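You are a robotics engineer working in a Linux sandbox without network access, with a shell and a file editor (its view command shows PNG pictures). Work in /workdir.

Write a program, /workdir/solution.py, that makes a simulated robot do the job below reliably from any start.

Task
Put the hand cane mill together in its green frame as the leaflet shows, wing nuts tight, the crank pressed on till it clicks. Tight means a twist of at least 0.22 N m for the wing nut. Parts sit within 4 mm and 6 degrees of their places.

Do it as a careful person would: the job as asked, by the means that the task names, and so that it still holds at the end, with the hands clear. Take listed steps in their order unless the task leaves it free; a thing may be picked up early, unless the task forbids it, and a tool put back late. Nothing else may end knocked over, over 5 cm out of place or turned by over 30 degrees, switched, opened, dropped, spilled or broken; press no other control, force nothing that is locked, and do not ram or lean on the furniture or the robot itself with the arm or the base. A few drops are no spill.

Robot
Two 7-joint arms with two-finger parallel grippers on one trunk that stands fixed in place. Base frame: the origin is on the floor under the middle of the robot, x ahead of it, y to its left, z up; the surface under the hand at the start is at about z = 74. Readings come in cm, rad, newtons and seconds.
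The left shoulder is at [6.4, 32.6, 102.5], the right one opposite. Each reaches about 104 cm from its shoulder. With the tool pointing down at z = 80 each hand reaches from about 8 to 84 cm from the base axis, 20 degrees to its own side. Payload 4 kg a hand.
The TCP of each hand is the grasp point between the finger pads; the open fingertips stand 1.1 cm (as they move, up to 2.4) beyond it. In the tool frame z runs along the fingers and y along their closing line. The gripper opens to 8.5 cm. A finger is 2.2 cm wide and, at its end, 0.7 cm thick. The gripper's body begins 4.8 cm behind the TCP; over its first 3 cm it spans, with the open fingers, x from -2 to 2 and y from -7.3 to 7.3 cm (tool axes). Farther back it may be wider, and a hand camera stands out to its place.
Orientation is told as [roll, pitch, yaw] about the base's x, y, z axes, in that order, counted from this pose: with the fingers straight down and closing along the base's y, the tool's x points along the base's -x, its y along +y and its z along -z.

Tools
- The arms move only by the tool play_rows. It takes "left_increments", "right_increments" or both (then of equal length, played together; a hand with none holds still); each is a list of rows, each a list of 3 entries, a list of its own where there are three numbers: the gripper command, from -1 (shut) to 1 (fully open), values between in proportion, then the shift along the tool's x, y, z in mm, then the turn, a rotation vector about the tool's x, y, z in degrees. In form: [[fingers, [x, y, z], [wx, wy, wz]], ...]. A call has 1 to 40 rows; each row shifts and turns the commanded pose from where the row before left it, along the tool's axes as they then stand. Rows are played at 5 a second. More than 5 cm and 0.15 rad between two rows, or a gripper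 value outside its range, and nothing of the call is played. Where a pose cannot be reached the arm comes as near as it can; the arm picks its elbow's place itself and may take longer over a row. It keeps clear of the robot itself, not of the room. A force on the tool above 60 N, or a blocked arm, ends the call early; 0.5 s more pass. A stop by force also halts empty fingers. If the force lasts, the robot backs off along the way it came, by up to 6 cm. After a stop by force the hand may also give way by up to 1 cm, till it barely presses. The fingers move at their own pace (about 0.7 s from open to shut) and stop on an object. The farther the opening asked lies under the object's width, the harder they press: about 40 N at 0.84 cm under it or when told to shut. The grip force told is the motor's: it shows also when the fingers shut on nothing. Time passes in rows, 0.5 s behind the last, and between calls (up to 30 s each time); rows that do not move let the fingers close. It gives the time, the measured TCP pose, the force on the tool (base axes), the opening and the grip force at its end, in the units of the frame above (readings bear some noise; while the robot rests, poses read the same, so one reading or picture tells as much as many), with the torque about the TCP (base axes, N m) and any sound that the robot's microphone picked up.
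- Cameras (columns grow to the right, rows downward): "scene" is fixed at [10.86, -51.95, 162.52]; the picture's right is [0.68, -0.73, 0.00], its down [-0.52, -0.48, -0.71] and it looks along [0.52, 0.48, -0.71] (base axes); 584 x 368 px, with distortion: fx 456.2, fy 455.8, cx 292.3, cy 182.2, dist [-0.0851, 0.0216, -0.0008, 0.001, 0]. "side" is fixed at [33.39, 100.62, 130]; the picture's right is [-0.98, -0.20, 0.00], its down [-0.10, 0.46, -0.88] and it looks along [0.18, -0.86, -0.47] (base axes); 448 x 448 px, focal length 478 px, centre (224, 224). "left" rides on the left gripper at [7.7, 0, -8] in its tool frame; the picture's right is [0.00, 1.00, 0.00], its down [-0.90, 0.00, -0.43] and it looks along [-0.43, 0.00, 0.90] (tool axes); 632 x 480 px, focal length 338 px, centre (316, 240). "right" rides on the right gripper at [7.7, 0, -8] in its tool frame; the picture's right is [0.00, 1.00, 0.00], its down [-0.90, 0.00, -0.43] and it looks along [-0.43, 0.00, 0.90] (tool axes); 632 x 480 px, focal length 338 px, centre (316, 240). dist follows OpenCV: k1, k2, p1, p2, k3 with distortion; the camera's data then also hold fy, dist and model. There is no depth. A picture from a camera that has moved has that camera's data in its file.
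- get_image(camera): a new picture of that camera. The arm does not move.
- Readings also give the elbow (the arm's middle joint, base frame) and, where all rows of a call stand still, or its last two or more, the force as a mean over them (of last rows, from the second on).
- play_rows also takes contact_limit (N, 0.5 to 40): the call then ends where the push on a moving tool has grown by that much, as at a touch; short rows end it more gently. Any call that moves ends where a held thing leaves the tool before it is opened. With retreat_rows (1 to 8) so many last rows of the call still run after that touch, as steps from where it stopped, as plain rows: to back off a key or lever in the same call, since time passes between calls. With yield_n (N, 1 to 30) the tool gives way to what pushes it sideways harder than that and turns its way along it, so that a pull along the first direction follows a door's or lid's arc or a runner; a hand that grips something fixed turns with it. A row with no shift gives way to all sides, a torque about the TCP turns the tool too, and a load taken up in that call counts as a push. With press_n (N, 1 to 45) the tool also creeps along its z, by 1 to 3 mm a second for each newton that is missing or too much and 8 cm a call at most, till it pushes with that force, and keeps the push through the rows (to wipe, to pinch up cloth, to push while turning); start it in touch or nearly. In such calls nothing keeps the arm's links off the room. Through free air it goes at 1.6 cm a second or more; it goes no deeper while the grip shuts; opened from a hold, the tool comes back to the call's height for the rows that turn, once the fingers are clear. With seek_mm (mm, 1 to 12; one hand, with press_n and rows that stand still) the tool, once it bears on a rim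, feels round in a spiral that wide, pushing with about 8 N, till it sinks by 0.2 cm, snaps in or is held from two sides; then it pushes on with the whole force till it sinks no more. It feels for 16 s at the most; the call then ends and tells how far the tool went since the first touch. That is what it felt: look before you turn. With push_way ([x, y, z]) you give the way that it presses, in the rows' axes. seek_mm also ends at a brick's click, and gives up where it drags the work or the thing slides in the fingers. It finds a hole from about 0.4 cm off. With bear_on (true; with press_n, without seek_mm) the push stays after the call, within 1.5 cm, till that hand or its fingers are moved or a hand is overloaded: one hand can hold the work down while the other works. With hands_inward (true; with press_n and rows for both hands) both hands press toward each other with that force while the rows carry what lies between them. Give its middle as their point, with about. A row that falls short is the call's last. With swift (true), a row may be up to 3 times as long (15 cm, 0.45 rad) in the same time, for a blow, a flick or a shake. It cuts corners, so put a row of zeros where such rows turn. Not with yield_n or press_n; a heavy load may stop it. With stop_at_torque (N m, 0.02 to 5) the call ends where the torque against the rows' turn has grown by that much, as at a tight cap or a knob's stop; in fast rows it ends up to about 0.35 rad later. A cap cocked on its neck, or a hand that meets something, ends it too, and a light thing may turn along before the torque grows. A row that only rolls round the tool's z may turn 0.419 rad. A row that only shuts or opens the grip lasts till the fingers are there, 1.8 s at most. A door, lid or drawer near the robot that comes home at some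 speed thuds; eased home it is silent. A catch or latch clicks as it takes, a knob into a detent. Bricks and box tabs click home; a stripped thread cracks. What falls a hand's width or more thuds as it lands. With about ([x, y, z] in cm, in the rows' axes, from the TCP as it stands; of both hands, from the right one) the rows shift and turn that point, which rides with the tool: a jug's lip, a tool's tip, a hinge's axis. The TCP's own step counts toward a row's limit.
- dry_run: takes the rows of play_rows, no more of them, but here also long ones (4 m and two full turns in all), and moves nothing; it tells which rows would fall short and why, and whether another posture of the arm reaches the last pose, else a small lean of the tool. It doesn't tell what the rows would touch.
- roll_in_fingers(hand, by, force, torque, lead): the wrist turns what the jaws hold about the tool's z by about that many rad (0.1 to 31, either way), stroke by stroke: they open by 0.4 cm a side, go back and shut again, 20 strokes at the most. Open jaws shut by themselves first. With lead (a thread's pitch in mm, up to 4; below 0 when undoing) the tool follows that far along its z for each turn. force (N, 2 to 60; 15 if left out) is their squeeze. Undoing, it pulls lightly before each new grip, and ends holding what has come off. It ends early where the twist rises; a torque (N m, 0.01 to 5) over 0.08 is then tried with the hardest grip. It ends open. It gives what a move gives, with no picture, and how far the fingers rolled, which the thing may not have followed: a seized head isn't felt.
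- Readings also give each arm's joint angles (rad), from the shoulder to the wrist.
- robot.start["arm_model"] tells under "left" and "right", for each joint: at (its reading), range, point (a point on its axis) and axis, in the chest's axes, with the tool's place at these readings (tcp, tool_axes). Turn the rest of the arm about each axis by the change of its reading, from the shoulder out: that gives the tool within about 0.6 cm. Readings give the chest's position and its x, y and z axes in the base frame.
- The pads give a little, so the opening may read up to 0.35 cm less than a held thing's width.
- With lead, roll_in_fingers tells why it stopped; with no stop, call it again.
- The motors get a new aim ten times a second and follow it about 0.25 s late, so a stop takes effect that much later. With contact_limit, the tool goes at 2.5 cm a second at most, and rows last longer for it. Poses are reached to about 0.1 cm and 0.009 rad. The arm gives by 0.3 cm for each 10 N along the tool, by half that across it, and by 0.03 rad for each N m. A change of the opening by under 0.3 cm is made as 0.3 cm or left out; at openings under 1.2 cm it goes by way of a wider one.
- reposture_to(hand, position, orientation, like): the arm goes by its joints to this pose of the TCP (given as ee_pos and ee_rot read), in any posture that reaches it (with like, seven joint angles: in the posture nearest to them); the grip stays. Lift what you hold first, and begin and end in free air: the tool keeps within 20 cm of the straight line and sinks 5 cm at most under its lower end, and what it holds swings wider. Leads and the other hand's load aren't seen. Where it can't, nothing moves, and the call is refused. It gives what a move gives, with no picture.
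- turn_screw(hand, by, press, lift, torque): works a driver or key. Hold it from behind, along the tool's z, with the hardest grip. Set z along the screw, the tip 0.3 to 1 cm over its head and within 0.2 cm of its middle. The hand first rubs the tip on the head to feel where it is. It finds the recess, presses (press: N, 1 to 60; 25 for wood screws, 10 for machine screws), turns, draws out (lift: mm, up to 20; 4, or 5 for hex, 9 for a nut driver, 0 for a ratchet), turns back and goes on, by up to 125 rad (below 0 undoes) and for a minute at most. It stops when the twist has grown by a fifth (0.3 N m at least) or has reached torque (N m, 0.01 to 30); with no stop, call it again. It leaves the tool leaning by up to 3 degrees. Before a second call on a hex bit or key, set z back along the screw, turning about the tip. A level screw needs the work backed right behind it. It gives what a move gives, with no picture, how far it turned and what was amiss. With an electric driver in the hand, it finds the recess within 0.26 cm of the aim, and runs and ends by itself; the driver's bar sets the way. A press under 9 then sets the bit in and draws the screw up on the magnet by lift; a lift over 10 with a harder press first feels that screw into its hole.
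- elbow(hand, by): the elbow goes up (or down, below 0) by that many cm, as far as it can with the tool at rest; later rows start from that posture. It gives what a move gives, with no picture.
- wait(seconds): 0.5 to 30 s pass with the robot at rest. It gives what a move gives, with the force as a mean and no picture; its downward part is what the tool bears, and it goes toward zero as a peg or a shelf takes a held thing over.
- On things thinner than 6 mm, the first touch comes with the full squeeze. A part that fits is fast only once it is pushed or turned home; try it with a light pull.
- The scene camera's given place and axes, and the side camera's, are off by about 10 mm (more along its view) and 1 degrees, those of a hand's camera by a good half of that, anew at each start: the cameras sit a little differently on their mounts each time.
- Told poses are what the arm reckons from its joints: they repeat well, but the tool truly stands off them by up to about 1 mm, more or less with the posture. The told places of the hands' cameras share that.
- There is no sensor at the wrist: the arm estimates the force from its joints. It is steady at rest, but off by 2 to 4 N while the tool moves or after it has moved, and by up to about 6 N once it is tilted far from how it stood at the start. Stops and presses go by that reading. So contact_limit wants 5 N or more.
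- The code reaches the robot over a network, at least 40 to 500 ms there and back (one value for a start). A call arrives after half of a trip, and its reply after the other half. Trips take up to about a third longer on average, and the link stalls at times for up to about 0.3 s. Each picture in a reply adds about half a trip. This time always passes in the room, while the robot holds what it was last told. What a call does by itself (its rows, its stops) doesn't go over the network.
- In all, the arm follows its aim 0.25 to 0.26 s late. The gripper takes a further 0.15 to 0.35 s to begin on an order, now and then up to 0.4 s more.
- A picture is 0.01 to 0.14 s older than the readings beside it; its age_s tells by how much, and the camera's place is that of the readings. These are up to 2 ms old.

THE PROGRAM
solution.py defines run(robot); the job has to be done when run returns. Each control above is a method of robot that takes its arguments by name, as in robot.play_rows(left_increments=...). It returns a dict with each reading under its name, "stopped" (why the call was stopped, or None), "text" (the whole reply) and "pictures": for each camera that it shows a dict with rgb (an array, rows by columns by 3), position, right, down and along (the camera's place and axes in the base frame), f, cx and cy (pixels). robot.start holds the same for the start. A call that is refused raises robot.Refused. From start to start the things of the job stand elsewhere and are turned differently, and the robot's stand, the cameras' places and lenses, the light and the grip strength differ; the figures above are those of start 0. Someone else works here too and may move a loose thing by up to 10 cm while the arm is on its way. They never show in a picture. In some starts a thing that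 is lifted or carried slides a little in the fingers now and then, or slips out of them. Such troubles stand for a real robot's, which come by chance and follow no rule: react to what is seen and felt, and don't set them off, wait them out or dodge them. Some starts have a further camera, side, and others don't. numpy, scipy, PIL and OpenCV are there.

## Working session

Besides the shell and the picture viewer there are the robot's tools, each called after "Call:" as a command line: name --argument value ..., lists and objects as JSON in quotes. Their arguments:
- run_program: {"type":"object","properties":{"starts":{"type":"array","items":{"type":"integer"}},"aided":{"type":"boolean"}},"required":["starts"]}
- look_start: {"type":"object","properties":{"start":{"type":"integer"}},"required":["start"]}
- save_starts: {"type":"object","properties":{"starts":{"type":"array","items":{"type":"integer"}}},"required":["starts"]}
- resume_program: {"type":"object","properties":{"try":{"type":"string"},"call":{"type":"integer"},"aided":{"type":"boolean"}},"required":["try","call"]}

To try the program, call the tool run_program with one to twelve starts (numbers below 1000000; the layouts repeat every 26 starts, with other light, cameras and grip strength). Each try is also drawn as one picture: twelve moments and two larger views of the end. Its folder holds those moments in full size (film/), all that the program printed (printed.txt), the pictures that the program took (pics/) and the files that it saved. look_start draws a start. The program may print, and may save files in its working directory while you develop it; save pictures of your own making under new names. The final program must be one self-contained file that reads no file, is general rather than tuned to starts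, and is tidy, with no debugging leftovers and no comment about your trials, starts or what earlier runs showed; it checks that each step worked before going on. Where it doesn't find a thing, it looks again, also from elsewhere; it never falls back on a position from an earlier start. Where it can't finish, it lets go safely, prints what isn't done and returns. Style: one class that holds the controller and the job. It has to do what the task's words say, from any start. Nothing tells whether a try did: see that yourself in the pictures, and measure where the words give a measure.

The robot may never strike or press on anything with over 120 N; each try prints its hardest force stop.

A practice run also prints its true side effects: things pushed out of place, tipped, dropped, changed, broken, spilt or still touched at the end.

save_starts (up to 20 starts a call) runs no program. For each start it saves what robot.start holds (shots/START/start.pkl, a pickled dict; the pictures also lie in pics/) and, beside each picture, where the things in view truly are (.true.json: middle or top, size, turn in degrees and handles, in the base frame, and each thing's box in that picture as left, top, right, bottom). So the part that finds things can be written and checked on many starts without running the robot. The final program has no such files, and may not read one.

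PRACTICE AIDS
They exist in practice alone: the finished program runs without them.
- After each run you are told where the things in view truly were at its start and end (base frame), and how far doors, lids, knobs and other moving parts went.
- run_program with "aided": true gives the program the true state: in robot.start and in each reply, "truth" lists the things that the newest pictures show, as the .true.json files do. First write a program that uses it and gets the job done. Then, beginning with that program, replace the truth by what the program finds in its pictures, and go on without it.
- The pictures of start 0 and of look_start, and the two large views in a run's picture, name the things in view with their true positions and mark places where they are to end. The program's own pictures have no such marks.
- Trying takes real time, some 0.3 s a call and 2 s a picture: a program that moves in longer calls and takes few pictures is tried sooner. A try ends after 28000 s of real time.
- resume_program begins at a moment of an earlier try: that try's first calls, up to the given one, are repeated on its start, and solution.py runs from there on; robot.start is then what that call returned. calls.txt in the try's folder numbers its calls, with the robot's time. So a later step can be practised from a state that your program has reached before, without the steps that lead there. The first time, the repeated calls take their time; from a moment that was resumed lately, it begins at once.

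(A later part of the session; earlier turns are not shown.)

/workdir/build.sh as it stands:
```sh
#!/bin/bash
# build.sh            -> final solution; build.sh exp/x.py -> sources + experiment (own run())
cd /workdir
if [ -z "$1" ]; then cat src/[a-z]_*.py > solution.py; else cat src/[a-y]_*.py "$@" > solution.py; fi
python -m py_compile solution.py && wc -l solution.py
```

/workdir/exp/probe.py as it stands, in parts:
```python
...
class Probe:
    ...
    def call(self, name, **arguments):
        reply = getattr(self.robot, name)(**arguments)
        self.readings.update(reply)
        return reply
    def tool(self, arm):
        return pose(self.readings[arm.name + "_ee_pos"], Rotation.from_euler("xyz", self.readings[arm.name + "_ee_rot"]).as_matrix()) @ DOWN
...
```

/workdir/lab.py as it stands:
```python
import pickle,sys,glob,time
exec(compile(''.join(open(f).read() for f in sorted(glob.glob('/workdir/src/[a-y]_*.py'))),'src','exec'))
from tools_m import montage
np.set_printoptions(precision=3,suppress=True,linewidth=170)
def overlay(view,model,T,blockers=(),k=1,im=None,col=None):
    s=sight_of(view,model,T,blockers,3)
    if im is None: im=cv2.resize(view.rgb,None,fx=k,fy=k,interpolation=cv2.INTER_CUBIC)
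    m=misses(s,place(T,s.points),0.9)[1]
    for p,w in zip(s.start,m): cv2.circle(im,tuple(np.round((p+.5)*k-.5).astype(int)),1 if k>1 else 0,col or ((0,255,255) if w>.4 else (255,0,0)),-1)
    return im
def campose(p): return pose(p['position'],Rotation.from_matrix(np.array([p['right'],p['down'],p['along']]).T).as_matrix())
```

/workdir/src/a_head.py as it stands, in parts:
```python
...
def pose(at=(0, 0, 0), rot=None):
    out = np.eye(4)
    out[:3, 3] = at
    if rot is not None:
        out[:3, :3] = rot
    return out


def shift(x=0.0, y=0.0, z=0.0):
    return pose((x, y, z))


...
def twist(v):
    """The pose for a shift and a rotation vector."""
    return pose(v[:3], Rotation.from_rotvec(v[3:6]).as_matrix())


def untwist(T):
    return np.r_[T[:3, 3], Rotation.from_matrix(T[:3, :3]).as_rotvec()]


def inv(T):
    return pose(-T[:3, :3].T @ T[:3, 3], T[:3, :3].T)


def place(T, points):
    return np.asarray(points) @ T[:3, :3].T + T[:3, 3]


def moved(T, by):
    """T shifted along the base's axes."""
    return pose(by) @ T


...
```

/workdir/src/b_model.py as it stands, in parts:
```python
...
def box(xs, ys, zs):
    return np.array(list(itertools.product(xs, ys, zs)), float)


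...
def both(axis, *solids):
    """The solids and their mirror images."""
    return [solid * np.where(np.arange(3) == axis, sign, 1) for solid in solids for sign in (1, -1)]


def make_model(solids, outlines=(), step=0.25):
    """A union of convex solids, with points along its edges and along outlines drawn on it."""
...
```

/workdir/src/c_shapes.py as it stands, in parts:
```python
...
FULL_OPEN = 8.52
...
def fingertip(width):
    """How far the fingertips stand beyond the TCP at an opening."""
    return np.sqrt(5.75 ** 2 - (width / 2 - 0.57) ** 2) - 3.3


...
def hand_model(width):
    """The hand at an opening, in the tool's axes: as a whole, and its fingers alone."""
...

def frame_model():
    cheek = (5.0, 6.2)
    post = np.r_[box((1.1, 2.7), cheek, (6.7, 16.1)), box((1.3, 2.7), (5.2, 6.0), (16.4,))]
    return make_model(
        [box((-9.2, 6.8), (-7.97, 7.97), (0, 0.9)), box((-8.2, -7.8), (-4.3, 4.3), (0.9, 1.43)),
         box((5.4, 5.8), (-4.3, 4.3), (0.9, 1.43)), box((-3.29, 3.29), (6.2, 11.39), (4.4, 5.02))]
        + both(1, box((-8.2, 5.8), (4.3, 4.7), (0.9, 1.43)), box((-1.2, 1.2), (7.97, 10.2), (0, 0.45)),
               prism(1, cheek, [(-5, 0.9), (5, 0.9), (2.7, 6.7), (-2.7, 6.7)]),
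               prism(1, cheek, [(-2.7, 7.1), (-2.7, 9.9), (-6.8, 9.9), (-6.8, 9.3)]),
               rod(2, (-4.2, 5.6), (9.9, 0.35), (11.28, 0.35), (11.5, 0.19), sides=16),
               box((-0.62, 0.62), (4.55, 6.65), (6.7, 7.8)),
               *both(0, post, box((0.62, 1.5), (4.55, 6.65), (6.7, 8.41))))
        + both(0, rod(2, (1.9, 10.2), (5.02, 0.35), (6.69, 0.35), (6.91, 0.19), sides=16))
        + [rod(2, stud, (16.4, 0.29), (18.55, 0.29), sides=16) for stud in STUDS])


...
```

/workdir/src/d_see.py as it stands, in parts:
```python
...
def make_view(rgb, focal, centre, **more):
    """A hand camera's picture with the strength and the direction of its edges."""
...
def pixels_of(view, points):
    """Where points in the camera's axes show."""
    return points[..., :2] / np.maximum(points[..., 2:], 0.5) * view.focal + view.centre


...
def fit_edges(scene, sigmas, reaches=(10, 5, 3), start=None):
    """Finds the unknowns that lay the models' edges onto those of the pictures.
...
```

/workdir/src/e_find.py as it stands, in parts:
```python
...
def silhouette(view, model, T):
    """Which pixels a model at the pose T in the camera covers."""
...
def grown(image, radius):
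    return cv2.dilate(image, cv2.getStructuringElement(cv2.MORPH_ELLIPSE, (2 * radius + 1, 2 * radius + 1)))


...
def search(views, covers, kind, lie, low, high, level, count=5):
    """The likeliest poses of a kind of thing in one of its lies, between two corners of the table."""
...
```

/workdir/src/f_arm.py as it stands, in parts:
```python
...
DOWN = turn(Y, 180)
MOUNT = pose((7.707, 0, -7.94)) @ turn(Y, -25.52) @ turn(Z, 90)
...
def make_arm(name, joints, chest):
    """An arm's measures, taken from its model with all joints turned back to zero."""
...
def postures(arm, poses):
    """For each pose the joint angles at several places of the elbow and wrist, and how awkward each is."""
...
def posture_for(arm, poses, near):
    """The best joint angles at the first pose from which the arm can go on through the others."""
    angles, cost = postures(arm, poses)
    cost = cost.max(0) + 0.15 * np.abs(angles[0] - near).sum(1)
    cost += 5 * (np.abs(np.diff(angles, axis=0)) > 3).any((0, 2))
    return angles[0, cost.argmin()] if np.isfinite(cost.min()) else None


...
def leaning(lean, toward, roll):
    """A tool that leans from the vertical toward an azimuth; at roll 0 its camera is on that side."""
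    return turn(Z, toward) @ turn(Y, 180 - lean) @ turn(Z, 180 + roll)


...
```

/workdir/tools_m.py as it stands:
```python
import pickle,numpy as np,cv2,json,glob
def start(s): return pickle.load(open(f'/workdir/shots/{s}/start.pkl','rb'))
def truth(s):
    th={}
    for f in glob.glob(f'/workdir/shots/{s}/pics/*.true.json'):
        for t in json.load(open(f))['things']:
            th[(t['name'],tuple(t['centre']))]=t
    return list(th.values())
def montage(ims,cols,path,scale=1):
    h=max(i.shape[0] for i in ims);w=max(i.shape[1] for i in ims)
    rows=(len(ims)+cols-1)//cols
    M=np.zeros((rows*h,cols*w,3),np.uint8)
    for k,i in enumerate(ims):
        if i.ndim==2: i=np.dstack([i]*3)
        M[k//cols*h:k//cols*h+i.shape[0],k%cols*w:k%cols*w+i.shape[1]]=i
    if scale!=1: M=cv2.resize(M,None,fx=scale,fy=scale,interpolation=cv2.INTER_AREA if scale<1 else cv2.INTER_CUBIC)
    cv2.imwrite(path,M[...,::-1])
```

View /workdir/tmp/a.png

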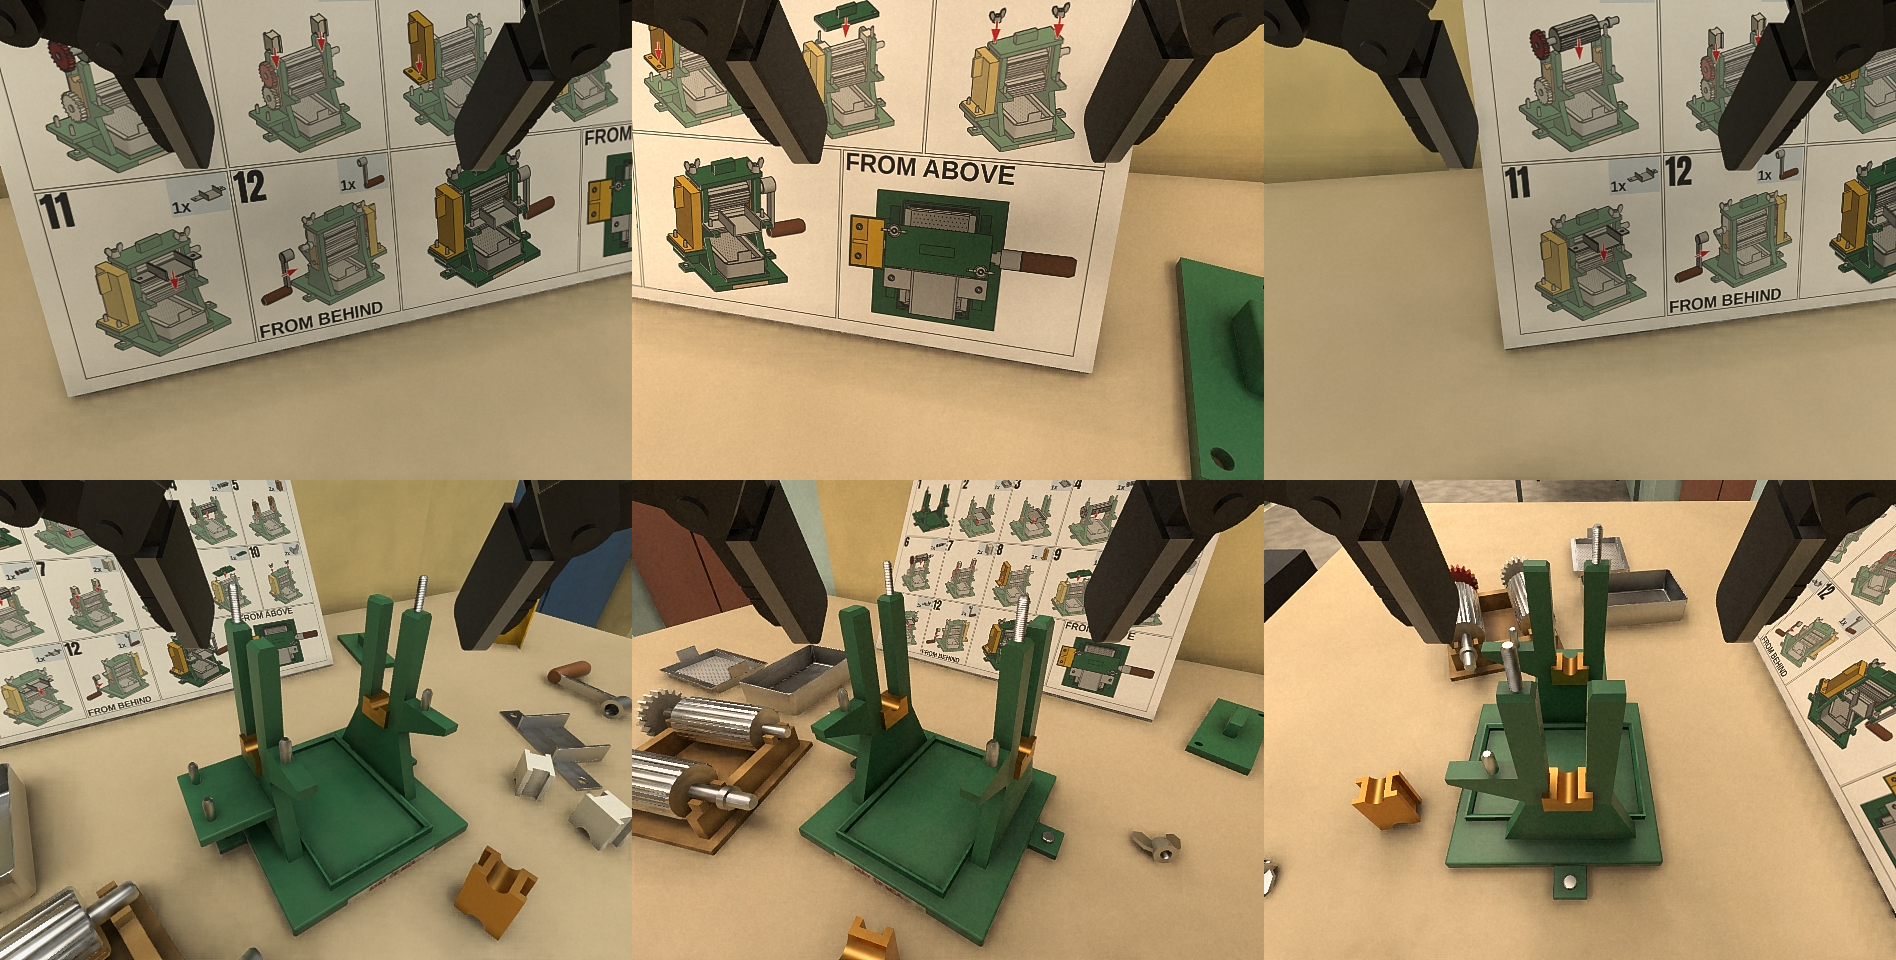

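```bash
cd /workdir && cat > exp/e7.py <<'E'
def run(robot):
    b=Probe(robot);L,a=b.arms
    np.set_printoptions(precision=3,suppress=True,linewidth=170)
    T=moved(leaning(0,0,0),(36,-42,84));q=posture_for(a,[T],np.array([0,.3,0,1.5,0,1.5,0]))
    r=b.call('reposture_to',hand=a.name,position=T[:3,3].tolist(),orientation=Rotation.from_matrix((T@DOWN)[:3,:3]).as_euler('xyz').tolist(),like=q.tolist())
    cmd=[T]
    def rep(tag,pic=True):
        e=untwist(inv(cmd[0])@b.tool(a));s='%s t%.1f read %s %s'%(tag,b.readings['clock'],(10*e[:3]).round(2),np.degrees(e[3:]).round(2))
        if pic:
            r=b.call('get_image',camera=a.name);p=r['pictures'][a.name]
            C=pose(p['position'],Rotation.from_matrix(np.array([p['right'],p['down'],p['along']]).T).as_matrix())
            e=untwist(inv(cmd[0])@C@inv(MOUNT));s+=' cam %s %s'%((10*e[:3]).round(2),np.degrees(e[3:]).round(2))
        print(s,b.readings['right_wrist_force'],b.readings['right_gripper_width'])
    def rows(rs,g=1,**k):
        for s,w in rs: cmd[0]=cmd[0]@twist(np.r_[np.array(s)/10,np.radians(w)])
        return b.call('play_rows',right_increments=[[g,list(s),list(w)] for s,w in rs],**k)
    O=(0,0,0)
    rep('start');r=b.call('get_image',camera=a.name);print(list(r),r['pictures'][a.name]['position'],r['pictures'][a.name]['along'])
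    for i in range(3): rows([(O,O)]);rep('zero')
    for i in range(4): rows([((.4,0,0),O)]);rep('x.4')
    for i in range(2): rows([((0,-.4,0),(0,0,.3))]);rep('y.4')
    rows([((30,0,0),(0,0,7))]*4);rep('big');b.call('wait',seconds=1);rep('wait')
    rows([((-30,0,0),(0,0,-7))]*4+[(O,O)]*2);rep('big2')
    rows([((0,0,10),O)]*4,g=-.5);rep('down')
    r=rows([((0,0,5),O)]*5+[((0,0,1),O)]*25,g=-.5,contact_limit=5);rep('touch');print(r['text'],r['stopped'])
    cmd[0]=b.tool(a)
    rows([(O,O)]*2,g=-.5);rep('zero')
    rows([((0,0,-5),O)],g=-.5);rep('up5')
    r=rows([(O,O)]*5,g=-.5,press_n=8);rep('press');print(r['text'],r['stopped'])
    rows([((0,0,-10),O)]*3,g=-.5);rep('up30')
    r=robot.dry_run(right_increments=[[1,[0,0,-100],[0,0,170]],[1,[0,0,0],[0,0,170]],[1,[900,0,0],[0,0,0]]]);print(r)
E
./build.sh exp/probe.py exp/e7.py
```

```text
648 solution.py
```

Call:
run_program --starts '[0]'

```text
start 0: the program ran to its end; ended at 34 s after 40 calls; force stops 0; side effects: none; picture: runs/010_start0/film.png
truly, at the start (base frame, cm): juice pan middle [69.0, 30.2, 75.6], turned -62.0 degrees; pulp strainer middle [63.7, 50.7, 75.4], turned -47.0 degrees; short roller middle [52.9, 31.6, 77.6], turned -157.0 degrees; long roller middle [46.0, 27.1, 77.6], turned -157.0 degrees; tall bearing block middle [44.8, 4.9, 76.3], turned -50.0 degrees; short bearing block middle [51.4, 2.9, 75.6], turned -178.0 degrees; tall bearing block middle [68.4, -9.4, 76.3], turned -86.0 degrees; short bearing block middle [77.4, -39.2, 75.6], turned 34.0 degrees; gear guard middle [83.6, -30.3, 79.5], turned -138.0 degrees; top bridge middle [50.4, -11.4, 75.3], turned 53.0 degrees; feed chute middle [87.5, -20.9, 75.0], turned 174.0 degrees; wing nut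 middle [68.8, -36.8, 74.6], turned -76.0 degrees; wing nut middle [55.9, -27.5, 74.6], turned 33.0 degrees; mill crank middle [72.0, -28.1, 75.2], turned 1.0 degrees; roller rest middle [49.4, 29.2, 75.9], turned -67.0 degrees
truly, at the end (base frame, cm): juice pan middle [69.0, 30.2, 75.6], turned -62.0 degrees; pulp strainer middle [63.7, 50.7, 75.4], turned -47.0 degrees; short roller middle [52.9, 31.6, 77.6], turned -157.0 degrees; long roller middle [46.0, 27.1, 77.6], turned -157.0 degrees; tall bearing block middle [44.8, 4.9, 76.3], turned -50.0 degrees; short bearing block middle [51.4, 2.9, 75.6], turned -178.0 degrees; tall bearing block middle [68.4, -9.4, 76.3], turned -86.0 degrees; short bearing block middle [77.4, -39.2, 75.6], turned 34.0 degrees; gear guard middle [83.6, -30.3, 79.5], turned -138.0 degrees; top bridge middle [50.4, -11.4, 75.3], turned 53.0 degrees; feed chute middle [87.5, -20.9, 75.0], turned 174.0 degrees; wing nut middle [68.8, -36.8, 74.6], turned -76.0 degrees; wing nut middle [55.9, -27.5, 74.6], turned 33.0 degrees; mill crank middle [72.0, -28.1, 75.2], turned 1.0 degrees; roller rest middle [49.4, 29.2, 75.9], turned -67.0 degrees
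55, -40.52, 76.35]
right_ee_rot: [-0.004, -0.003, 3.129]
right_wrist_force: [2.7, 1.3, -1.1]
right_wrist_torque: [-0.34, 0.22, 0.26]
right_gripper_width: 2.15
right_grip_force: 0.1
right_joint angles: [-0.243, 0.583, 0.005, 2.288, -0.019, 0.274, 0.255]
right_elbow: [28.42, -39.11, 137.6]
right joints allow a turn about the tool's z of: [4.538, -4.014]
chest position: [-0.0, 0.0, 102.46]
chest axes: [[1.0, 0.0, 0.0], [0.0, 1.0, 0.0], [0.0, 0.0, 1.0]]
stopped in row 20 (right hand): the force on the tool changed by as much as was asked; the commanded pose now lies on the row's line, as far along as the tool got stopped in row 20 (right hand): the force on the tool changed by as much as was asked; the commanded pose now lies on the row's line, as far along as the tool got
zero t29.3 read [0. 0. 0.] [0. 0. 0.] cam [-0.77 -0.14  0.3 ] [-0.13  0.1  -0.04] [2.6, 1.3, -1.5] 2.15
up5 t30.3 read [-0.52 -0.11  0.3 ] [0. 0. 0.] cam [-0.87 -0.26  0.82] [-0.13  0.11 -0.04] [2.2, 0.9, -1.3] 2.15
press t32.1 read [0.2 0.1 5. ] [-0.11  0.06 -0.  ] cam [-0.38 -0.01  5.18] [-0.25  0.16 -0.02] [0.5, 2.2, 9.0] 2.15
clock: 32.1
left_ee_pos: [46.25, 28.54, 106.42]
left_ee_rot: [0.0, -0.002, 0.002]
left_wrist_force: [0.6, -0.8, 0.2]
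left_mean force: [0.67, -0.84, 0.2]
left_wrist_torque: [0.13, 0.09, 0.01]
left_gripper_width: 8.5
left_grip_force: 0.1
left_joint angles: [2.354, -0.808, 1.361, 1.56, 0.799, 1.726, 2.218]
left_elbow: [27.91, 53.51, 131.99]
right_ee_pos: [36.57, -40.53, 76.35]
right_ee_rot: [-0.002, -0.002, 3.129]
right_wrist_force: [0.5, 2.2, 9.0]
right_mean force: [0.95, 1.74, 5.61]
right_wrist_torque: [-0.45, 0.21, 0.19]
right_gripper_width: 2.15
right_grip_force: 0.0
right_joint angles: [-0.241, 0.583, 0.007, 2.288, -0.019, 0.272, 0.253]
right_elbow: [28.39, -39.01, 137.62]
right joints allow a turn about the tool's z of: [4.538, -4.189]
chest position: [-0.02, 0.01, 102.46]
chest axes: [[1.0, 0.0, 0.0002], [0.0, 1.0, -0.0001], [-0.0002, 0.0001, 1.0]] None
up30 t33.5 read [-0.07  0.59  8.3 ] [-0.11  0.06 -0.  ] cam [-0.66  0.47  8.88] [-0.16  0.15 -0.02] [1.6, 1.0, -0.9] 2.15
{'stopped': None, 'text': 'right hand would fall short: row 2, 3 (row 2: joint 6, 7 at its end (1 is at the shoulder); short by 0.2 cm and 1.065 rad; no clear posture reaches the last pose from here)', 'right hand would fall short': 'row 2, 3 (row 2: joint 6, 7 at its end (1 is at the shoulder); short by 0.2 cm and 1.065 rad; no clear posture reaches the last pose from here)', 'pictures': {}}
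```

```bash
cd /workdir && head -22 runs/010_start0/printed.txt | cut -c1-700
```

```text
start t7.2 read [-0.4  0.1 -0.3] [ 0.17 -0.   -0.32] cam [-0.64  0.18  0.33] [ 0.06  0.1  -0.27] [3.0, -0.4, -0.7] 8.5
['stopped', 'text', 'taken', 'pictures'] [ 43.63 -41.98  91.92] [-0.429 -0.001 -0.903]
zero t8.4 read [-0.3  0.  -0.2] [ 0.17 -0.   -0.32] cam [-0.65  0.18  0.41] [ 0.07  0.08 -0.28] [3.0, 0.0, -0.8] 8.5
zero t9.4 read [-0.3  0.  -0.2] [ 0.11 -0.   -0.32] cam [-0.64  0.19  0.42] [ 0.06  0.09 -0.28] [3.1, -0.3, -0.7] 8.5
zero t10.4 read [-0.3  0.  -0.2] [ 0.17 -0.   -0.32] cam [-0.65  0.19  0.41] [ 0.06  0.08 -0.28] [3.0, -0.2, -0.6] 8.5
x.4 t11.4 read [-0.7  0.  -0.2] [ 0.17 -0.   -0.32] cam [-1.05  0.19  0.42] [ 0.06  0.09 -0.28] [3.1, -0.3, -0.4] 8.5
x.4 t12.4 read [0.5 0.3 0. ] [ 0.17 -0.   -0.32] cam [-0.08 -0.02  0.39] [ 0.07  0.06 -0.28] [2.7, 0.9, -0.7] 8.5
x.4 t13.4 read [0.1 0.4 0. ] [ 0.17 -0.   -0.32] cam [-0.56  0.07  0.4 ] [ 0.06  0.08 -0.27] [2.5, 0.9, -0.6] 8.5
x.4 t14.4 read [-0.3  0.4  0. ] [ 0.11 -0.   -0.32] cam [-0.97  0.08  0.4 ] [ 0.06  0.07 -0.27] [2.5, 0.9, -0.5] 8.5
y.4 t15.3 read [ 0.2 -0.1 -0.3] [ 0.11 -0.   -0.09] cam [-0.19 -0.12  0.28] [ 0.07  0.06 -0.06] [0.6, -0.9, 0.3] 8.5
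y.4 t16.4 read [ 0.1  0.3 -0.2] [0.23 0.   0.12] cam [-0.38  0.25  0.18] [0.07 0.06 0.12] [0.9, 0.3, -0.9] 8.5
big t18.0 read [-0.05  0.04  0.1 ] [ 0.11 -0.29 -0.09] cam [-0.68  0.03  0.43] [ 0.03 -0.05 -0.21] [-1.2, -0.5, -1.8] 8.5
wait t19.8 read [ 0.18  0.03 -0.3 ] [ 0.11 -0.11 -0.32] cam [-0.57  0.03  0.08] [ 0.05  0.06 -0.3 ] [-0.7, 0.9, -1.0] 8.5
big2 t21.8 read [-0.66 -0.25 -0.1 ] [0.11 0.11 0.06] cam [-1.15 -0.08  0.37] [0.02 0.12 0.08] [3.2, 1.7, -1.7] 8.5
down t23.4 read [ 0.54 -0.16  0.7 ] [ 0.23 -0.17  0.12] cam [-0.77 -0.38  1.16] [ 0.08 -0.1   0.08] [0.8, 1.0, -0.2] 2.15
touch t28.1 read [  0.24   0.04 -13.5 ] [ 0.23 -0.17  0.12] cam [ -0.53  -0.08 -13.2 ] [ 0.09 -0.08  0.07] [2.7, 1.3, -1.1] 2.15
clock: 28.1
left_ee_pos: [46.27, 28.52, 106.41]
left_ee_rot: [0.0, -0.002, 0.002]
left_wrist_force: [0.6, -0.8, 0.1]
left_wrist_torque: [0.11, 0.08, 0.0]
left_gripper_width: 8.5
```

```bash
cd /workdir
python - <<'E'
from lab import *
from tools_m import start,truth
import json
print(json.load(open('shots/0/pics/000_scene.true.json')).keys())
for s in range(0,40,3):
    st=start(s);chest=pose(st["chest position"], np.transpose(st["chest axes"]))
    A=[make_arm(n,st['arm_model'][n],chest) for n in('left','right')]
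    print(s,A[0].shoulder,A[1].shoulder,round(A[0].upper+A[0].fore,2),round(A[0].hand,2))
print(A[0].limits)
T=np.array([moved(leaning(20,0,r),(60,-10,90)) for r in range(2000)]);t=time.time();postures(A[1],T);print(time.time()-t)
t=time.time();hand_model(3.3);print(time.time()-t)
E
ls tmp; cat tmp/top.py | head -30
```

```text
dict_keys(['time_s', 'things'])
0 [  5.987  33.002 102.46 ] [  6.013 -32.998 102.46 ] 73.52 30.95
3 [  5.977  33.002 102.47 ] [  6.003 -32.998 102.47 ] 73.51 30.96
6 [  6.    33.02 102.48] [  6.   -32.98 102.48] 73.52 30.95
9 [  6.007  33.002 102.48 ] [  6.033 -32.998 102.48 ] 73.5 30.95
12 [  5.977  33.012 102.5  ] [  6.003 -32.988 102.5  ] 73.51 30.95
15 [  5.977  33.012 102.48 ] [  6.003 -32.988 102.48 ] 73.5 30.95
18 [  6.01  32.99 102.49] [  6.01 -33.01 102.49] 73.52 30.95
21 [  6.    33.01 102.48] [  6.   -32.99 102.48] 73.52 30.95
24 [  5.99  33.   102.47] [  5.99 -33.   102.47] 73.51 30.95
27 [  5.977  32.992 102.47 ] [  6.003 -33.008 102.47 ] 73.51 30.95
30 [  5.977  33.022 102.48 ] [  6.003 -32.978 102.48 ] 73.51 30.95
33 [  6.    33.   102.48] [  6.   -33.   102.48] 73.52 30.95
36 [  6.007  33.012 102.47 ] [  6.033 -32.988 102.47 ] 73.52 30.95
39 [  5.987  32.992 102.48 ] [  6.013 -33.008 102.48 ] 73.51 30.95
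[[-3.054 -2.199 -3.054  0.035 -3.054 -2.042 -3.054]
 [ 3.054  2.199  3.054  2.531  3.054  2.042  3.054]]
0.016544342041015625
0.023965120315551758
T5.pkl
V.pkl
a.png
b.png
det.py
frame.pkl
he1.npy
parts.pkl
parts2.pkl
top.py
import pickle,numpy as np,cv2,sys
from tools_m import *
def top(s,cam,k=3.2):
    p=start(s)['pictures'].get(cam)
    if p is None: return None
    xs=np.arange(115,25,-1/k);ys=np.arange(70,-70,-1/k)
    P=np.stack(np.broadcast_arrays(xs[:,None],ys[None],74.),-1)
    c=(P-np.array(p['position']))@np.array([p['right'],p['down'],p['along']]).T
    uv=c[...,:2]/np.maximum(c[...,2:],1e-3)
    if 'dist' in p:
        r2=(uv**2).sum(-1,keepdims=True);d=p['dist'];uv=uv*(1+d[0]*r2+d[1]*r2*r2)
    uv=(uv*p['f']+[p['cx'],p['cy']]).astype(np.float32)
    return cv2.remap(p['rgb'],uv[...,0],uv[...,1],cv2.INTER_LINEAR)
ims=[]
for s in range(0,20):
    im=top(s,'scene'); b=top(s,'side')
    im=im.copy(); cv2.putText(im,str(s),(5,20),0,.7,(255,0,0),2); ims.append(im)
montage(ims,4,'tmp/a.png')
```

```bash
cd /workdir && cat > tmp/cal.py <<'E'
from lab import *
F=frame_model();H=hand_model(8.5)
def pads(w):
    return make_model(both(1, box((-1.1, 1.1), (w/2, w/2 + 0.72), (fingertip(w) - 3.75, fingertip(w)))),step=.15)
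P=pads(8.52)
kind=Record(model=F);lie=Record(pose=shift(1.2,-.6,0),period=360,table=None)
ims=[]
for s in (2,4,9,11,14,16):
    S=pickle.load(open(f'runs/009_start{s}/shots.pkl','rb'))
    V=[make_view(p['rgb'],p['f'],(p['cx'],p['cy']),told=campose(p),camera=campose(p),hand=p['cam'],mount=MOUNT) for p in S]
    for h in ('left','right'):
        W=[v for v in V if v.hand==h]
        T=search(W[2:],[grown(silhouette(v,H.fingers,inv(MOUNT)),4)>0 for v in W[2:]],kind,lie,(50,-25),(80,25),74,1)[0]
        out=[]
        for use in (0,1):
            def scene(x): return [(v,F,inv(v.told@twist(x[:6]))@T@twist(x[6:]),[(H.fingers,inv(MOUNT@twist(x[:6])),.15)]) for v in W]+[(v,P,inv(MOUNT@twist(x[:6])),[]) for v in W[:3]]*use
            x,sup=fit_edges(scene,[.6]*3+[.012]*3+[1,1,.5,.003,.003,.05],(16,12,8,5,3),start=x if use else None)
            Tf=T@twist(x[6:]);print(s,h,use,x[:3],np.degrees(x[3:6]),Tf[:3,3],np.degrees(untwist(Tf)[5]).round(2),(sup[:,0]/(sup[:,1]+1)).round(2))
            if s in(2,4,9) and h=='left': ims.append(overlay(W[0],P,inv(MOUNT@twist(x[:6])),k=2)[560:])
montage(ims,2,'tmp/a.png',.75)
E
python -c "exec(open('tmp/cal.py').read())"
```

```text
2 left 0 [ 0.018 -0.022  0.275] [ 0.094  0.295 -0.222] [64.161 -5.123 74.027] -0.21 [0.66 0.82 0.78 0.77 0.75]
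2 left 1 [0.027 0.107 0.059] [ 0.263  0.142 -0.267] [64.123 -5.027 74.121] -0.14 [0.69 0.84 0.75 0.77 0.75 0.72 0.67 0.64]
2 right 0 [-0.47   0.102  1.521] [ 0.226 -0.338  0.496] [64.034 -4.96  73.993] -0.02 [0.87 0.84 0.86 0.81 0.82]
2 right 1 [-0.463  0.142  1.431] [ 0.275 -0.291  0.463] [64.009 -5.004 74.068] -0.01 [0.87 0.84 0.86 0.81 0.82 0.73 0.74 0.67]
4 left 0 [ 0.4   -0.098  0.409] [-0.652  0.106 -0.084] [63.993 -0.021 74.033] 0.07 [0.81 0.84 0.86 0.82 0.81]
4 left 1 [ 0.446 -0.061  0.314] [-0.605 -0.002 -0.042] [63.968  0.013 74.085] 0.04 [0.82 0.85 0.86 0.82 0.81 0.74 0.73 0.68]
4 right 0 [-0.14   0.282  1.107] [ 0.041 -0.639 -0.291] [64.088  0.181 73.927] 0.04 [0.82 0.77 0.74 0.72 0.74]
4 right 1 [-0.126  0.46   0.971] [ 0.301 -0.546 -0.287] [64.034  0.087 74.039] 0.0 [0.78 0.73 0.73 0.72 0.73 0.68 0.66 0.61]
9 left 0 [0.131 0.341 0.1  ] [ 0.301 -0.085  0.297] [63.989  0.025 74.205] -0.17 [0.72 0.8  0.77 0.71 0.7 ]
9 left 1 [0.202 0.329 0.277] [ 0.315 -0.078  0.22 ] [64.053 -0.065 74.052] -0.11 [0.69 0.8  0.77 0.72 0.71 0.67 0.66 0.63]
9 right 0 [ 0.122  0.061 -0.654] [ 0.344 -0.258  0.417] [63.973  0.082 74.025] 0.06 [0.87 0.87 0.82 0.78 0.82]
9 right 1 [ 0.145  0.134 -0.725] [ 0.438 -0.238  0.417] [63.953  0.039 74.085] 0.05 [0.88 0.87 0.82 0.78 0.82 0.69 0.71 0.64]
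11 left 0 [ 0.103 -0.476 -0.532] [-0.191 -0.232  0.063] [64.177  5.043 73.942] 0.18 [0.74 0.78 0.77 0.72 0.71]
11 left 1 [ 0.101 -0.307 -0.747] [ 0.018 -0.361  0.123] [64.112  5.148 74.128] 0.19 [0.71 0.78 0.77 0.71 0.72 0.67 0.62 0.55]
11 right 0 [ 0.315 -0.037 -0.929] [-0.183  0.01  -0.226] [64.101  5.003 73.926] -0.04 [0.83 0.88 0.77 0.77 0.79]
11 right 1 [ 0.278  0.044 -1.051] [-0.08   0.115 -0.282] [64.055  4.957 73.996] 0.02 [0.82 0.87 0.77 0.77 0.79 0.66 0.69 0.66]
14 left 0 [-0.487  0.538  0.237] [-0.14  -0.659  0.049] [64.004  0.063 74.165] -0.08 [0.83 0.82 0.84 0.82 0.82]
14 left 1 [-0.417  0.628  0.303] [ 0.021 -0.726  0.026] [64.036  0.034 74.102] -0.02 [0.83 0.81 0.84 0.82 0.81 0.72 0.72 0.67]
14 right 0 [-0.146  0.47  -0.749] [-0.22   0.128 -0.35 ] [63.948  0.257 73.773] 0.07 [0.86 0.88 0.84 0.82 0.82]
14 right 1 [ 0.02   0.547 -1.037] [-0.146  0.098 -0.402] [63.872  0.097 74.02 ] 0.1 [0.81 0.87 0.84 0.8  0.81 0.72 0.73 0.69]
16 left 0 [-0.276 -0.497 -1.191] [-0.539 -0.05  -0.054] [ 64.017 -10.066  74.145] -0.08 [0.   0.89 0.84 0.77 0.77]
16 left 1 [-0.3   -0.387 -1.182] [-0.396 -0.044 -0.175] [ 64.039 -10.054  74.131] 0.03 [0.   0.74 0.84 0.77 0.77 0.71 0.68 0.69]
16 right 0 [-0.275 -0.385 -0.66 ] [-0.411 -0.607  0.457] [63.903 -9.974 73.997] 0.02 [0.86 0.83 0.84 0.8  0.82]
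16 right 1 [-0.31  -0.325 -0.665] [-0.308 -0.554  0.459] [63.912 -9.978 73.998] -0.01 [0.86 0.83 0.84 0.81 0.82 0.74 0.75 0.67]
```

View /workdir/tmp/a.png

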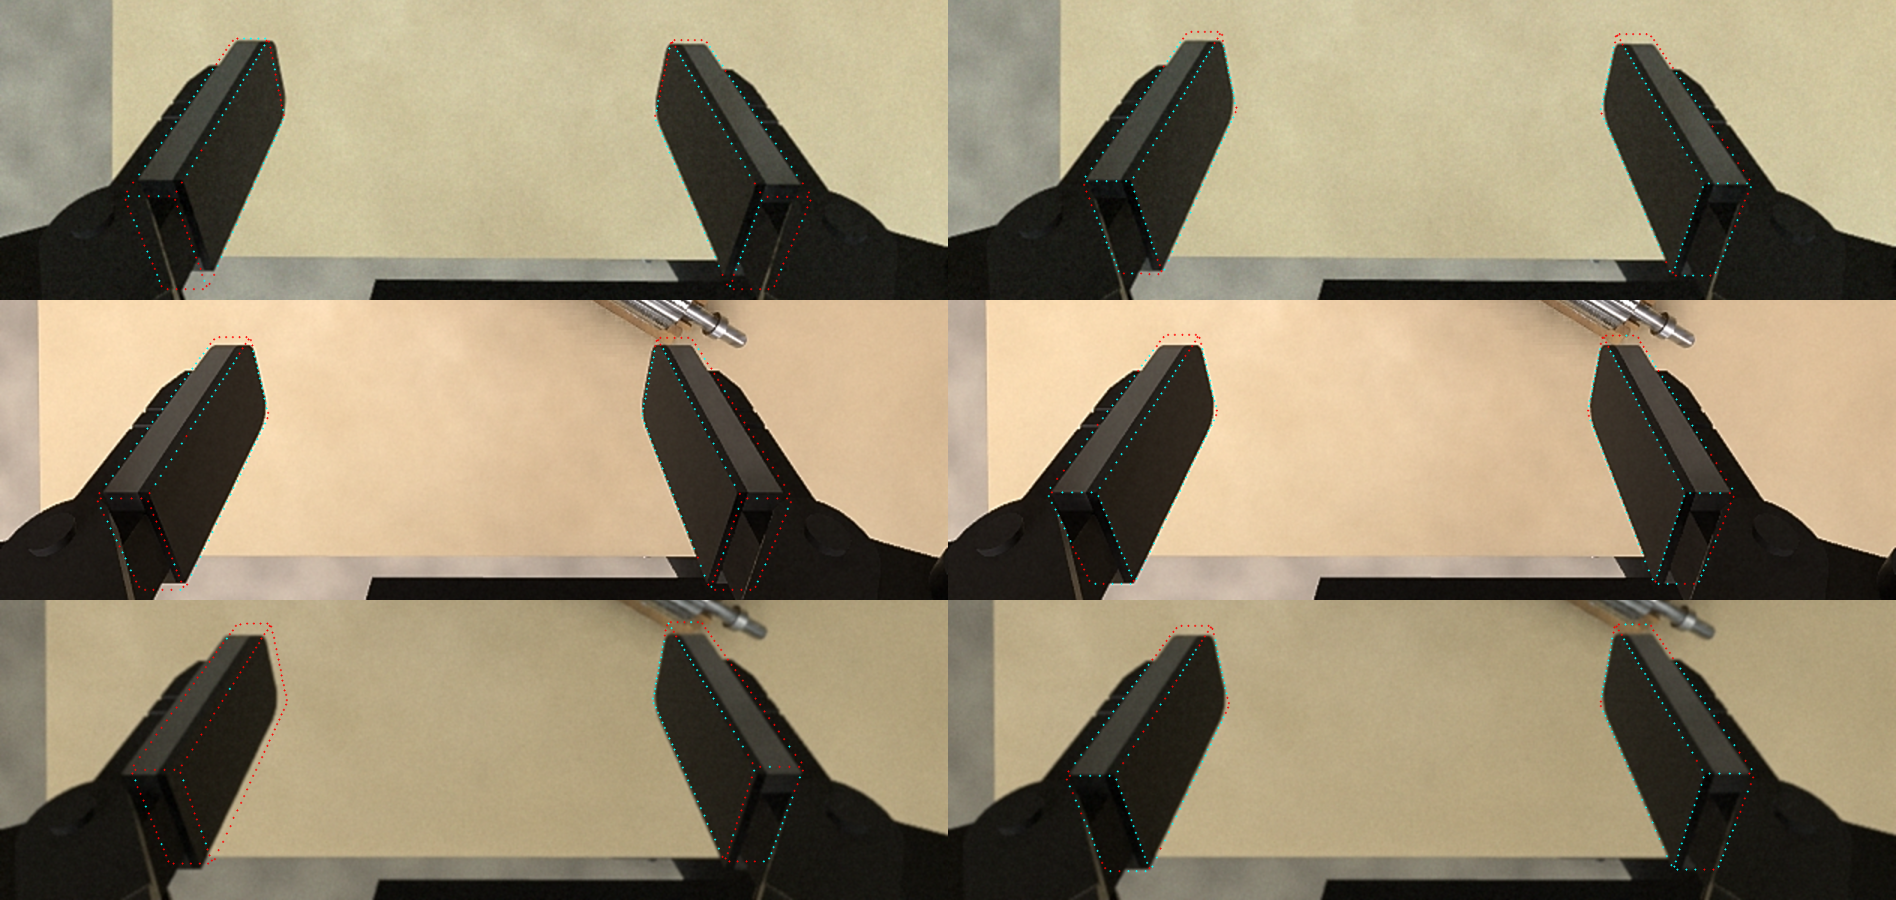

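```bash
cd /workdir && cat > tmp/cal2.py <<'E'
from lab import *
F=frame_model();H=hand_model(8.5)
kind=Record(model=F);lie=Record(pose=shift(1.2,-.6,0),period=360,table=None)
D=[]
for s in (2,4,9,11,14,16):
    S=pickle.load(open(f'runs/009_start{s}/shots.pkl','rb'))
    V=[make_view(p['rgb'],p['f'],(p['cx'],p['cy']),told=campose(p),camera=campose(p),hand=p['cam'],mount=MOUNT) for p in S]
    for h in ('left','right'):
        W=[v for v in V if v.hand==h]
        T=shift(64,{2:-5,11:5,16:-10}.get(s,0),74)
        def scene(x): return [(v,F,inv(v.told@twist(x[:6]))@T@twist(x[6:]),[(H.fingers,inv(MOUNT@twist(x[:6])),.15)]) for v in W]
        x,sup=fit_edges(scene,[.8]*3+[.012]*3+[.3,.3,.3,.003,.003,.01],(24,16,12,8,5,3))
        x[6:]=0
        x,sup=fit_edges(scene,[.8]*3+[.012]*3+[.002,.002,.002,.0001,.0001,.0001],(5,3),start=x)
        D.append((W,x[:6]))
ims=[]
for W,x in D:
    # warp mean picture onto plane x=1.1 and plane y=+-4.26 in tool axes
    M=inv(MOUNT@twist(x));v=W[2]
    zs=np.arange(-3.2,1.8,.01);ys=np.arange(3.6,5.6,.01);xs=np.arange(-1.6,1.6,.01)
    def warp(P): return cv2.remap(v.rgb,pixels_of(v,place(M,P)).astype(np.float32),None,cv2.INTER_LINEAR).astype(float).mean(2)
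    a=[warp(np.stack(np.broadcast_arrays(1.1,sg*ys[None],zs[:,None]),-1)) for sg in(1,-1)]+[warp(np.stack(np.broadcast_arrays(xs[None],sg*4.26,zs[:,None]),-1)) for sg in(1,-1)]
    ims.append(np.hstack(a))
im=np.mean(ims,0);im=(np.sqrt(im/im.max())*255).astype(np.uint8);im=np.dstack([im]*3)
for z in (1.1,-2.65): im[int((z+3.2)*100),::3]=(255,0,0)
for c in (66,138,266,338,450,670,770,990): im[::3,c]=(255,0,0)
montage([im],1,'tmp/a.png',1.6);print(fingertip(8.52))
E
python -c "exec(open('tmp/cal2.py').read())"
```

```text
1.1098072520236073
```

View /workdir/tmp/a.png

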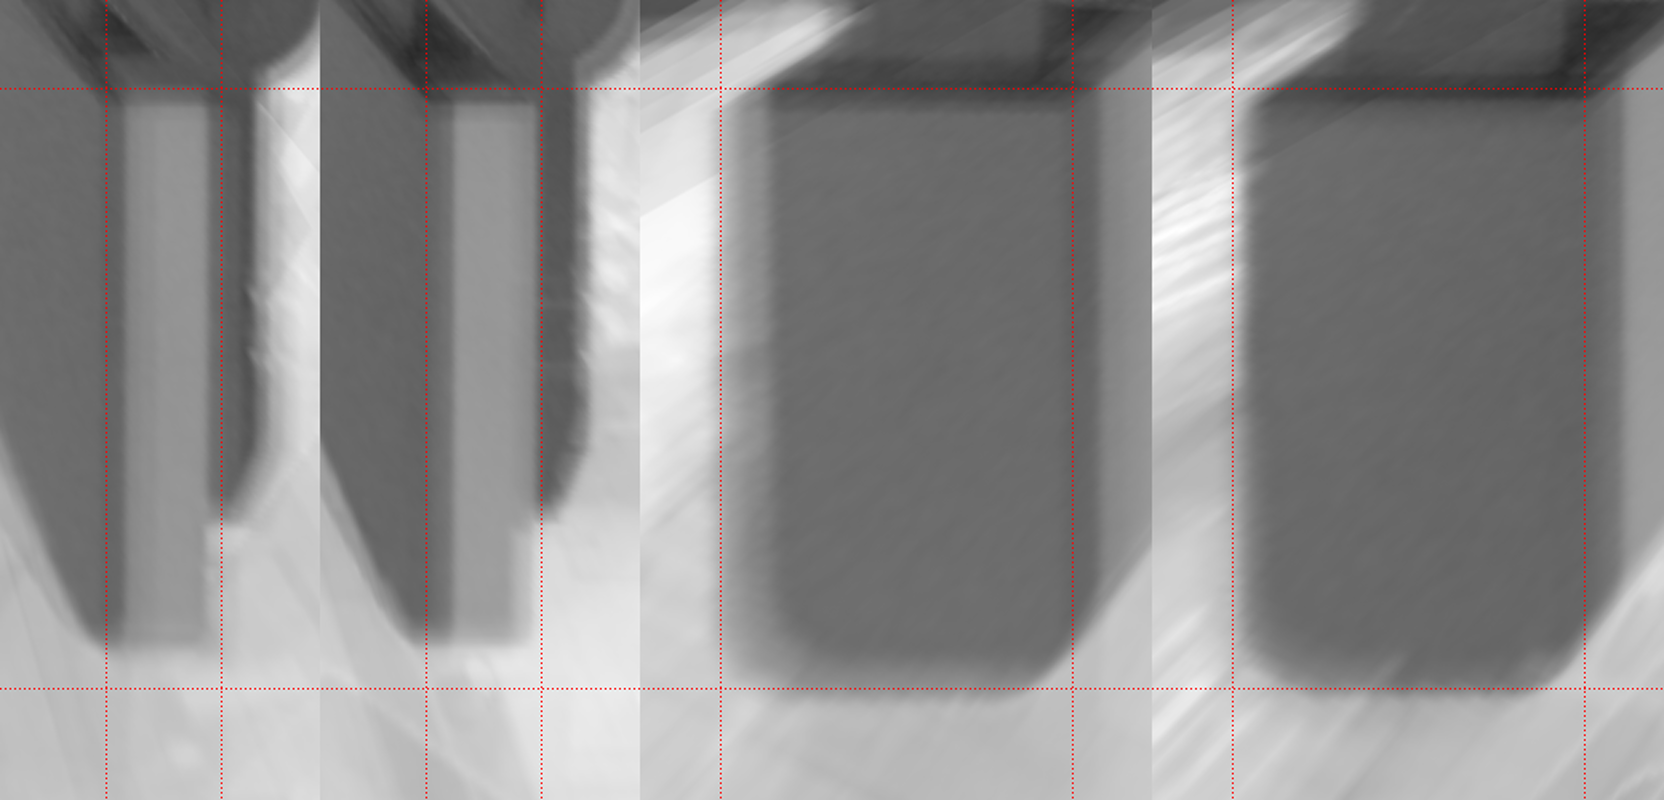

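```bash
cd /workdir && python - <<'E'
s=open('src/c_shapes.py').read()
s=s.replace('''def frame_model():''','''def pads_model():
    """The finger pads of the open hand, as its camera sees them."""
    y, tip = FULL_OPEN / 2, fingertip(FULL_OPEN)
    outline = [(side * x, tip - z) for side in (1, -1) for x, z in ((1.08, 3.68), (1.08, 0.5), (0.93, 0.17), (0.6, 0))]
    pad = [(x, face, z) for x, z in outline for face in (y + 0.07 + 0.065 * x, y + 0.65)]
    return make_model(both(1, np.array(pad)), step=0.15)


def frame_model():''')
open('src/c_shapes.py','w').write(s)
s=open('tmp/cal.py').read()
s=s.replace("P=pads(8.52)","P=pads_model()").replace("for use in (0,1):","for use in (0,1):").replace("Tf=T@twist(x[6:]);print(","Tf=T@twist(x[6:]);use and print(")
open('tmp/cal.py','w').write(s)
E
python -c "exec(open('tmp/cal.py').read())"
```

```text
2 left 1 [0.028 0.122 0.155] [ 0.299  0.2   -0.259] [64.145 -5.067 74.079] -0.16 [0.67 0.83 0.77 0.78 0.74 0.79 0.77 0.77]
2 right 1 [-0.437  0.149  1.531] [ 0.306 -0.379  0.514] [64.042 -4.966 73.997] -0.05 [0.87 0.84 0.86 0.81 0.82 0.83 0.82 0.8 ]
4 left 1 [ 0.427 -0.057  0.417] [-0.582  0.074 -0.086] [64.    -0.025 74.019] 0.08 [0.82 0.84 0.86 0.82 0.81 0.79 0.8  0.77]
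4 right 1 [-0.103  0.463  1.069] [ 0.319 -0.63  -0.251] [64.073  0.127 73.977] -0.06 [0.77 0.75 0.74 0.72 0.73 0.75 0.74 0.71]
9 left 1 [0.197 0.343 0.353] [ 0.34  -0.033  0.189] [64.072 -0.093 74.002] -0.08 [0.68 0.8  0.77 0.71 0.7  0.79 0.79 0.74]
9 right 1 [ 0.156  0.176 -0.689] [ 0.5   -0.265  0.443] [63.963  0.046 74.067] 0.02 [0.87 0.87 0.82 0.78 0.82 0.79 0.78 0.75]
11 left 1 [ 0.094 -0.267 -0.697] [ 0.079 -0.327  0.102] [64.124  5.129 74.098] 0.21 [0.72 0.77 0.77 0.71 0.71 0.78 0.79 0.72]
11 right 1 [ 0.288  0.107 -1.053] [ 0.006  0.118 -0.23 ] [64.06   4.945 73.996] -0.03 [0.82 0.87 0.77 0.77 0.79 0.78 0.79 0.76]
14 left 1 [-0.439  0.634  0.374] [ 0.026 -0.671 -0.06 ] [64.059  0.012 74.052] 0.04 [0.81 0.78 0.84 0.82 0.81 0.79 0.79 0.75]
14 right 1 [ 0.016  0.613 -1.038] [-0.03   0.095 -0.439] [63.877  0.094 74.027] 0.1 [0.72 0.87 0.84 0.81 0.81 0.76 0.75 0.73]
16 left 1 [-0.303 -0.343 -1.142] [-0.334 -0.019 -0.173] [ 64.042 -10.057  74.117] 0.03 [0.   0.75 0.84 0.77 0.76 0.78 0.76 0.71]
16 right 1 [-0.287 -0.31  -0.586] [-0.279 -0.632  0.491] [63.933 -9.939 73.938] -0.04 [0.85 0.83 0.84 0.81 0.82 0.79 0.8  0.79]
```

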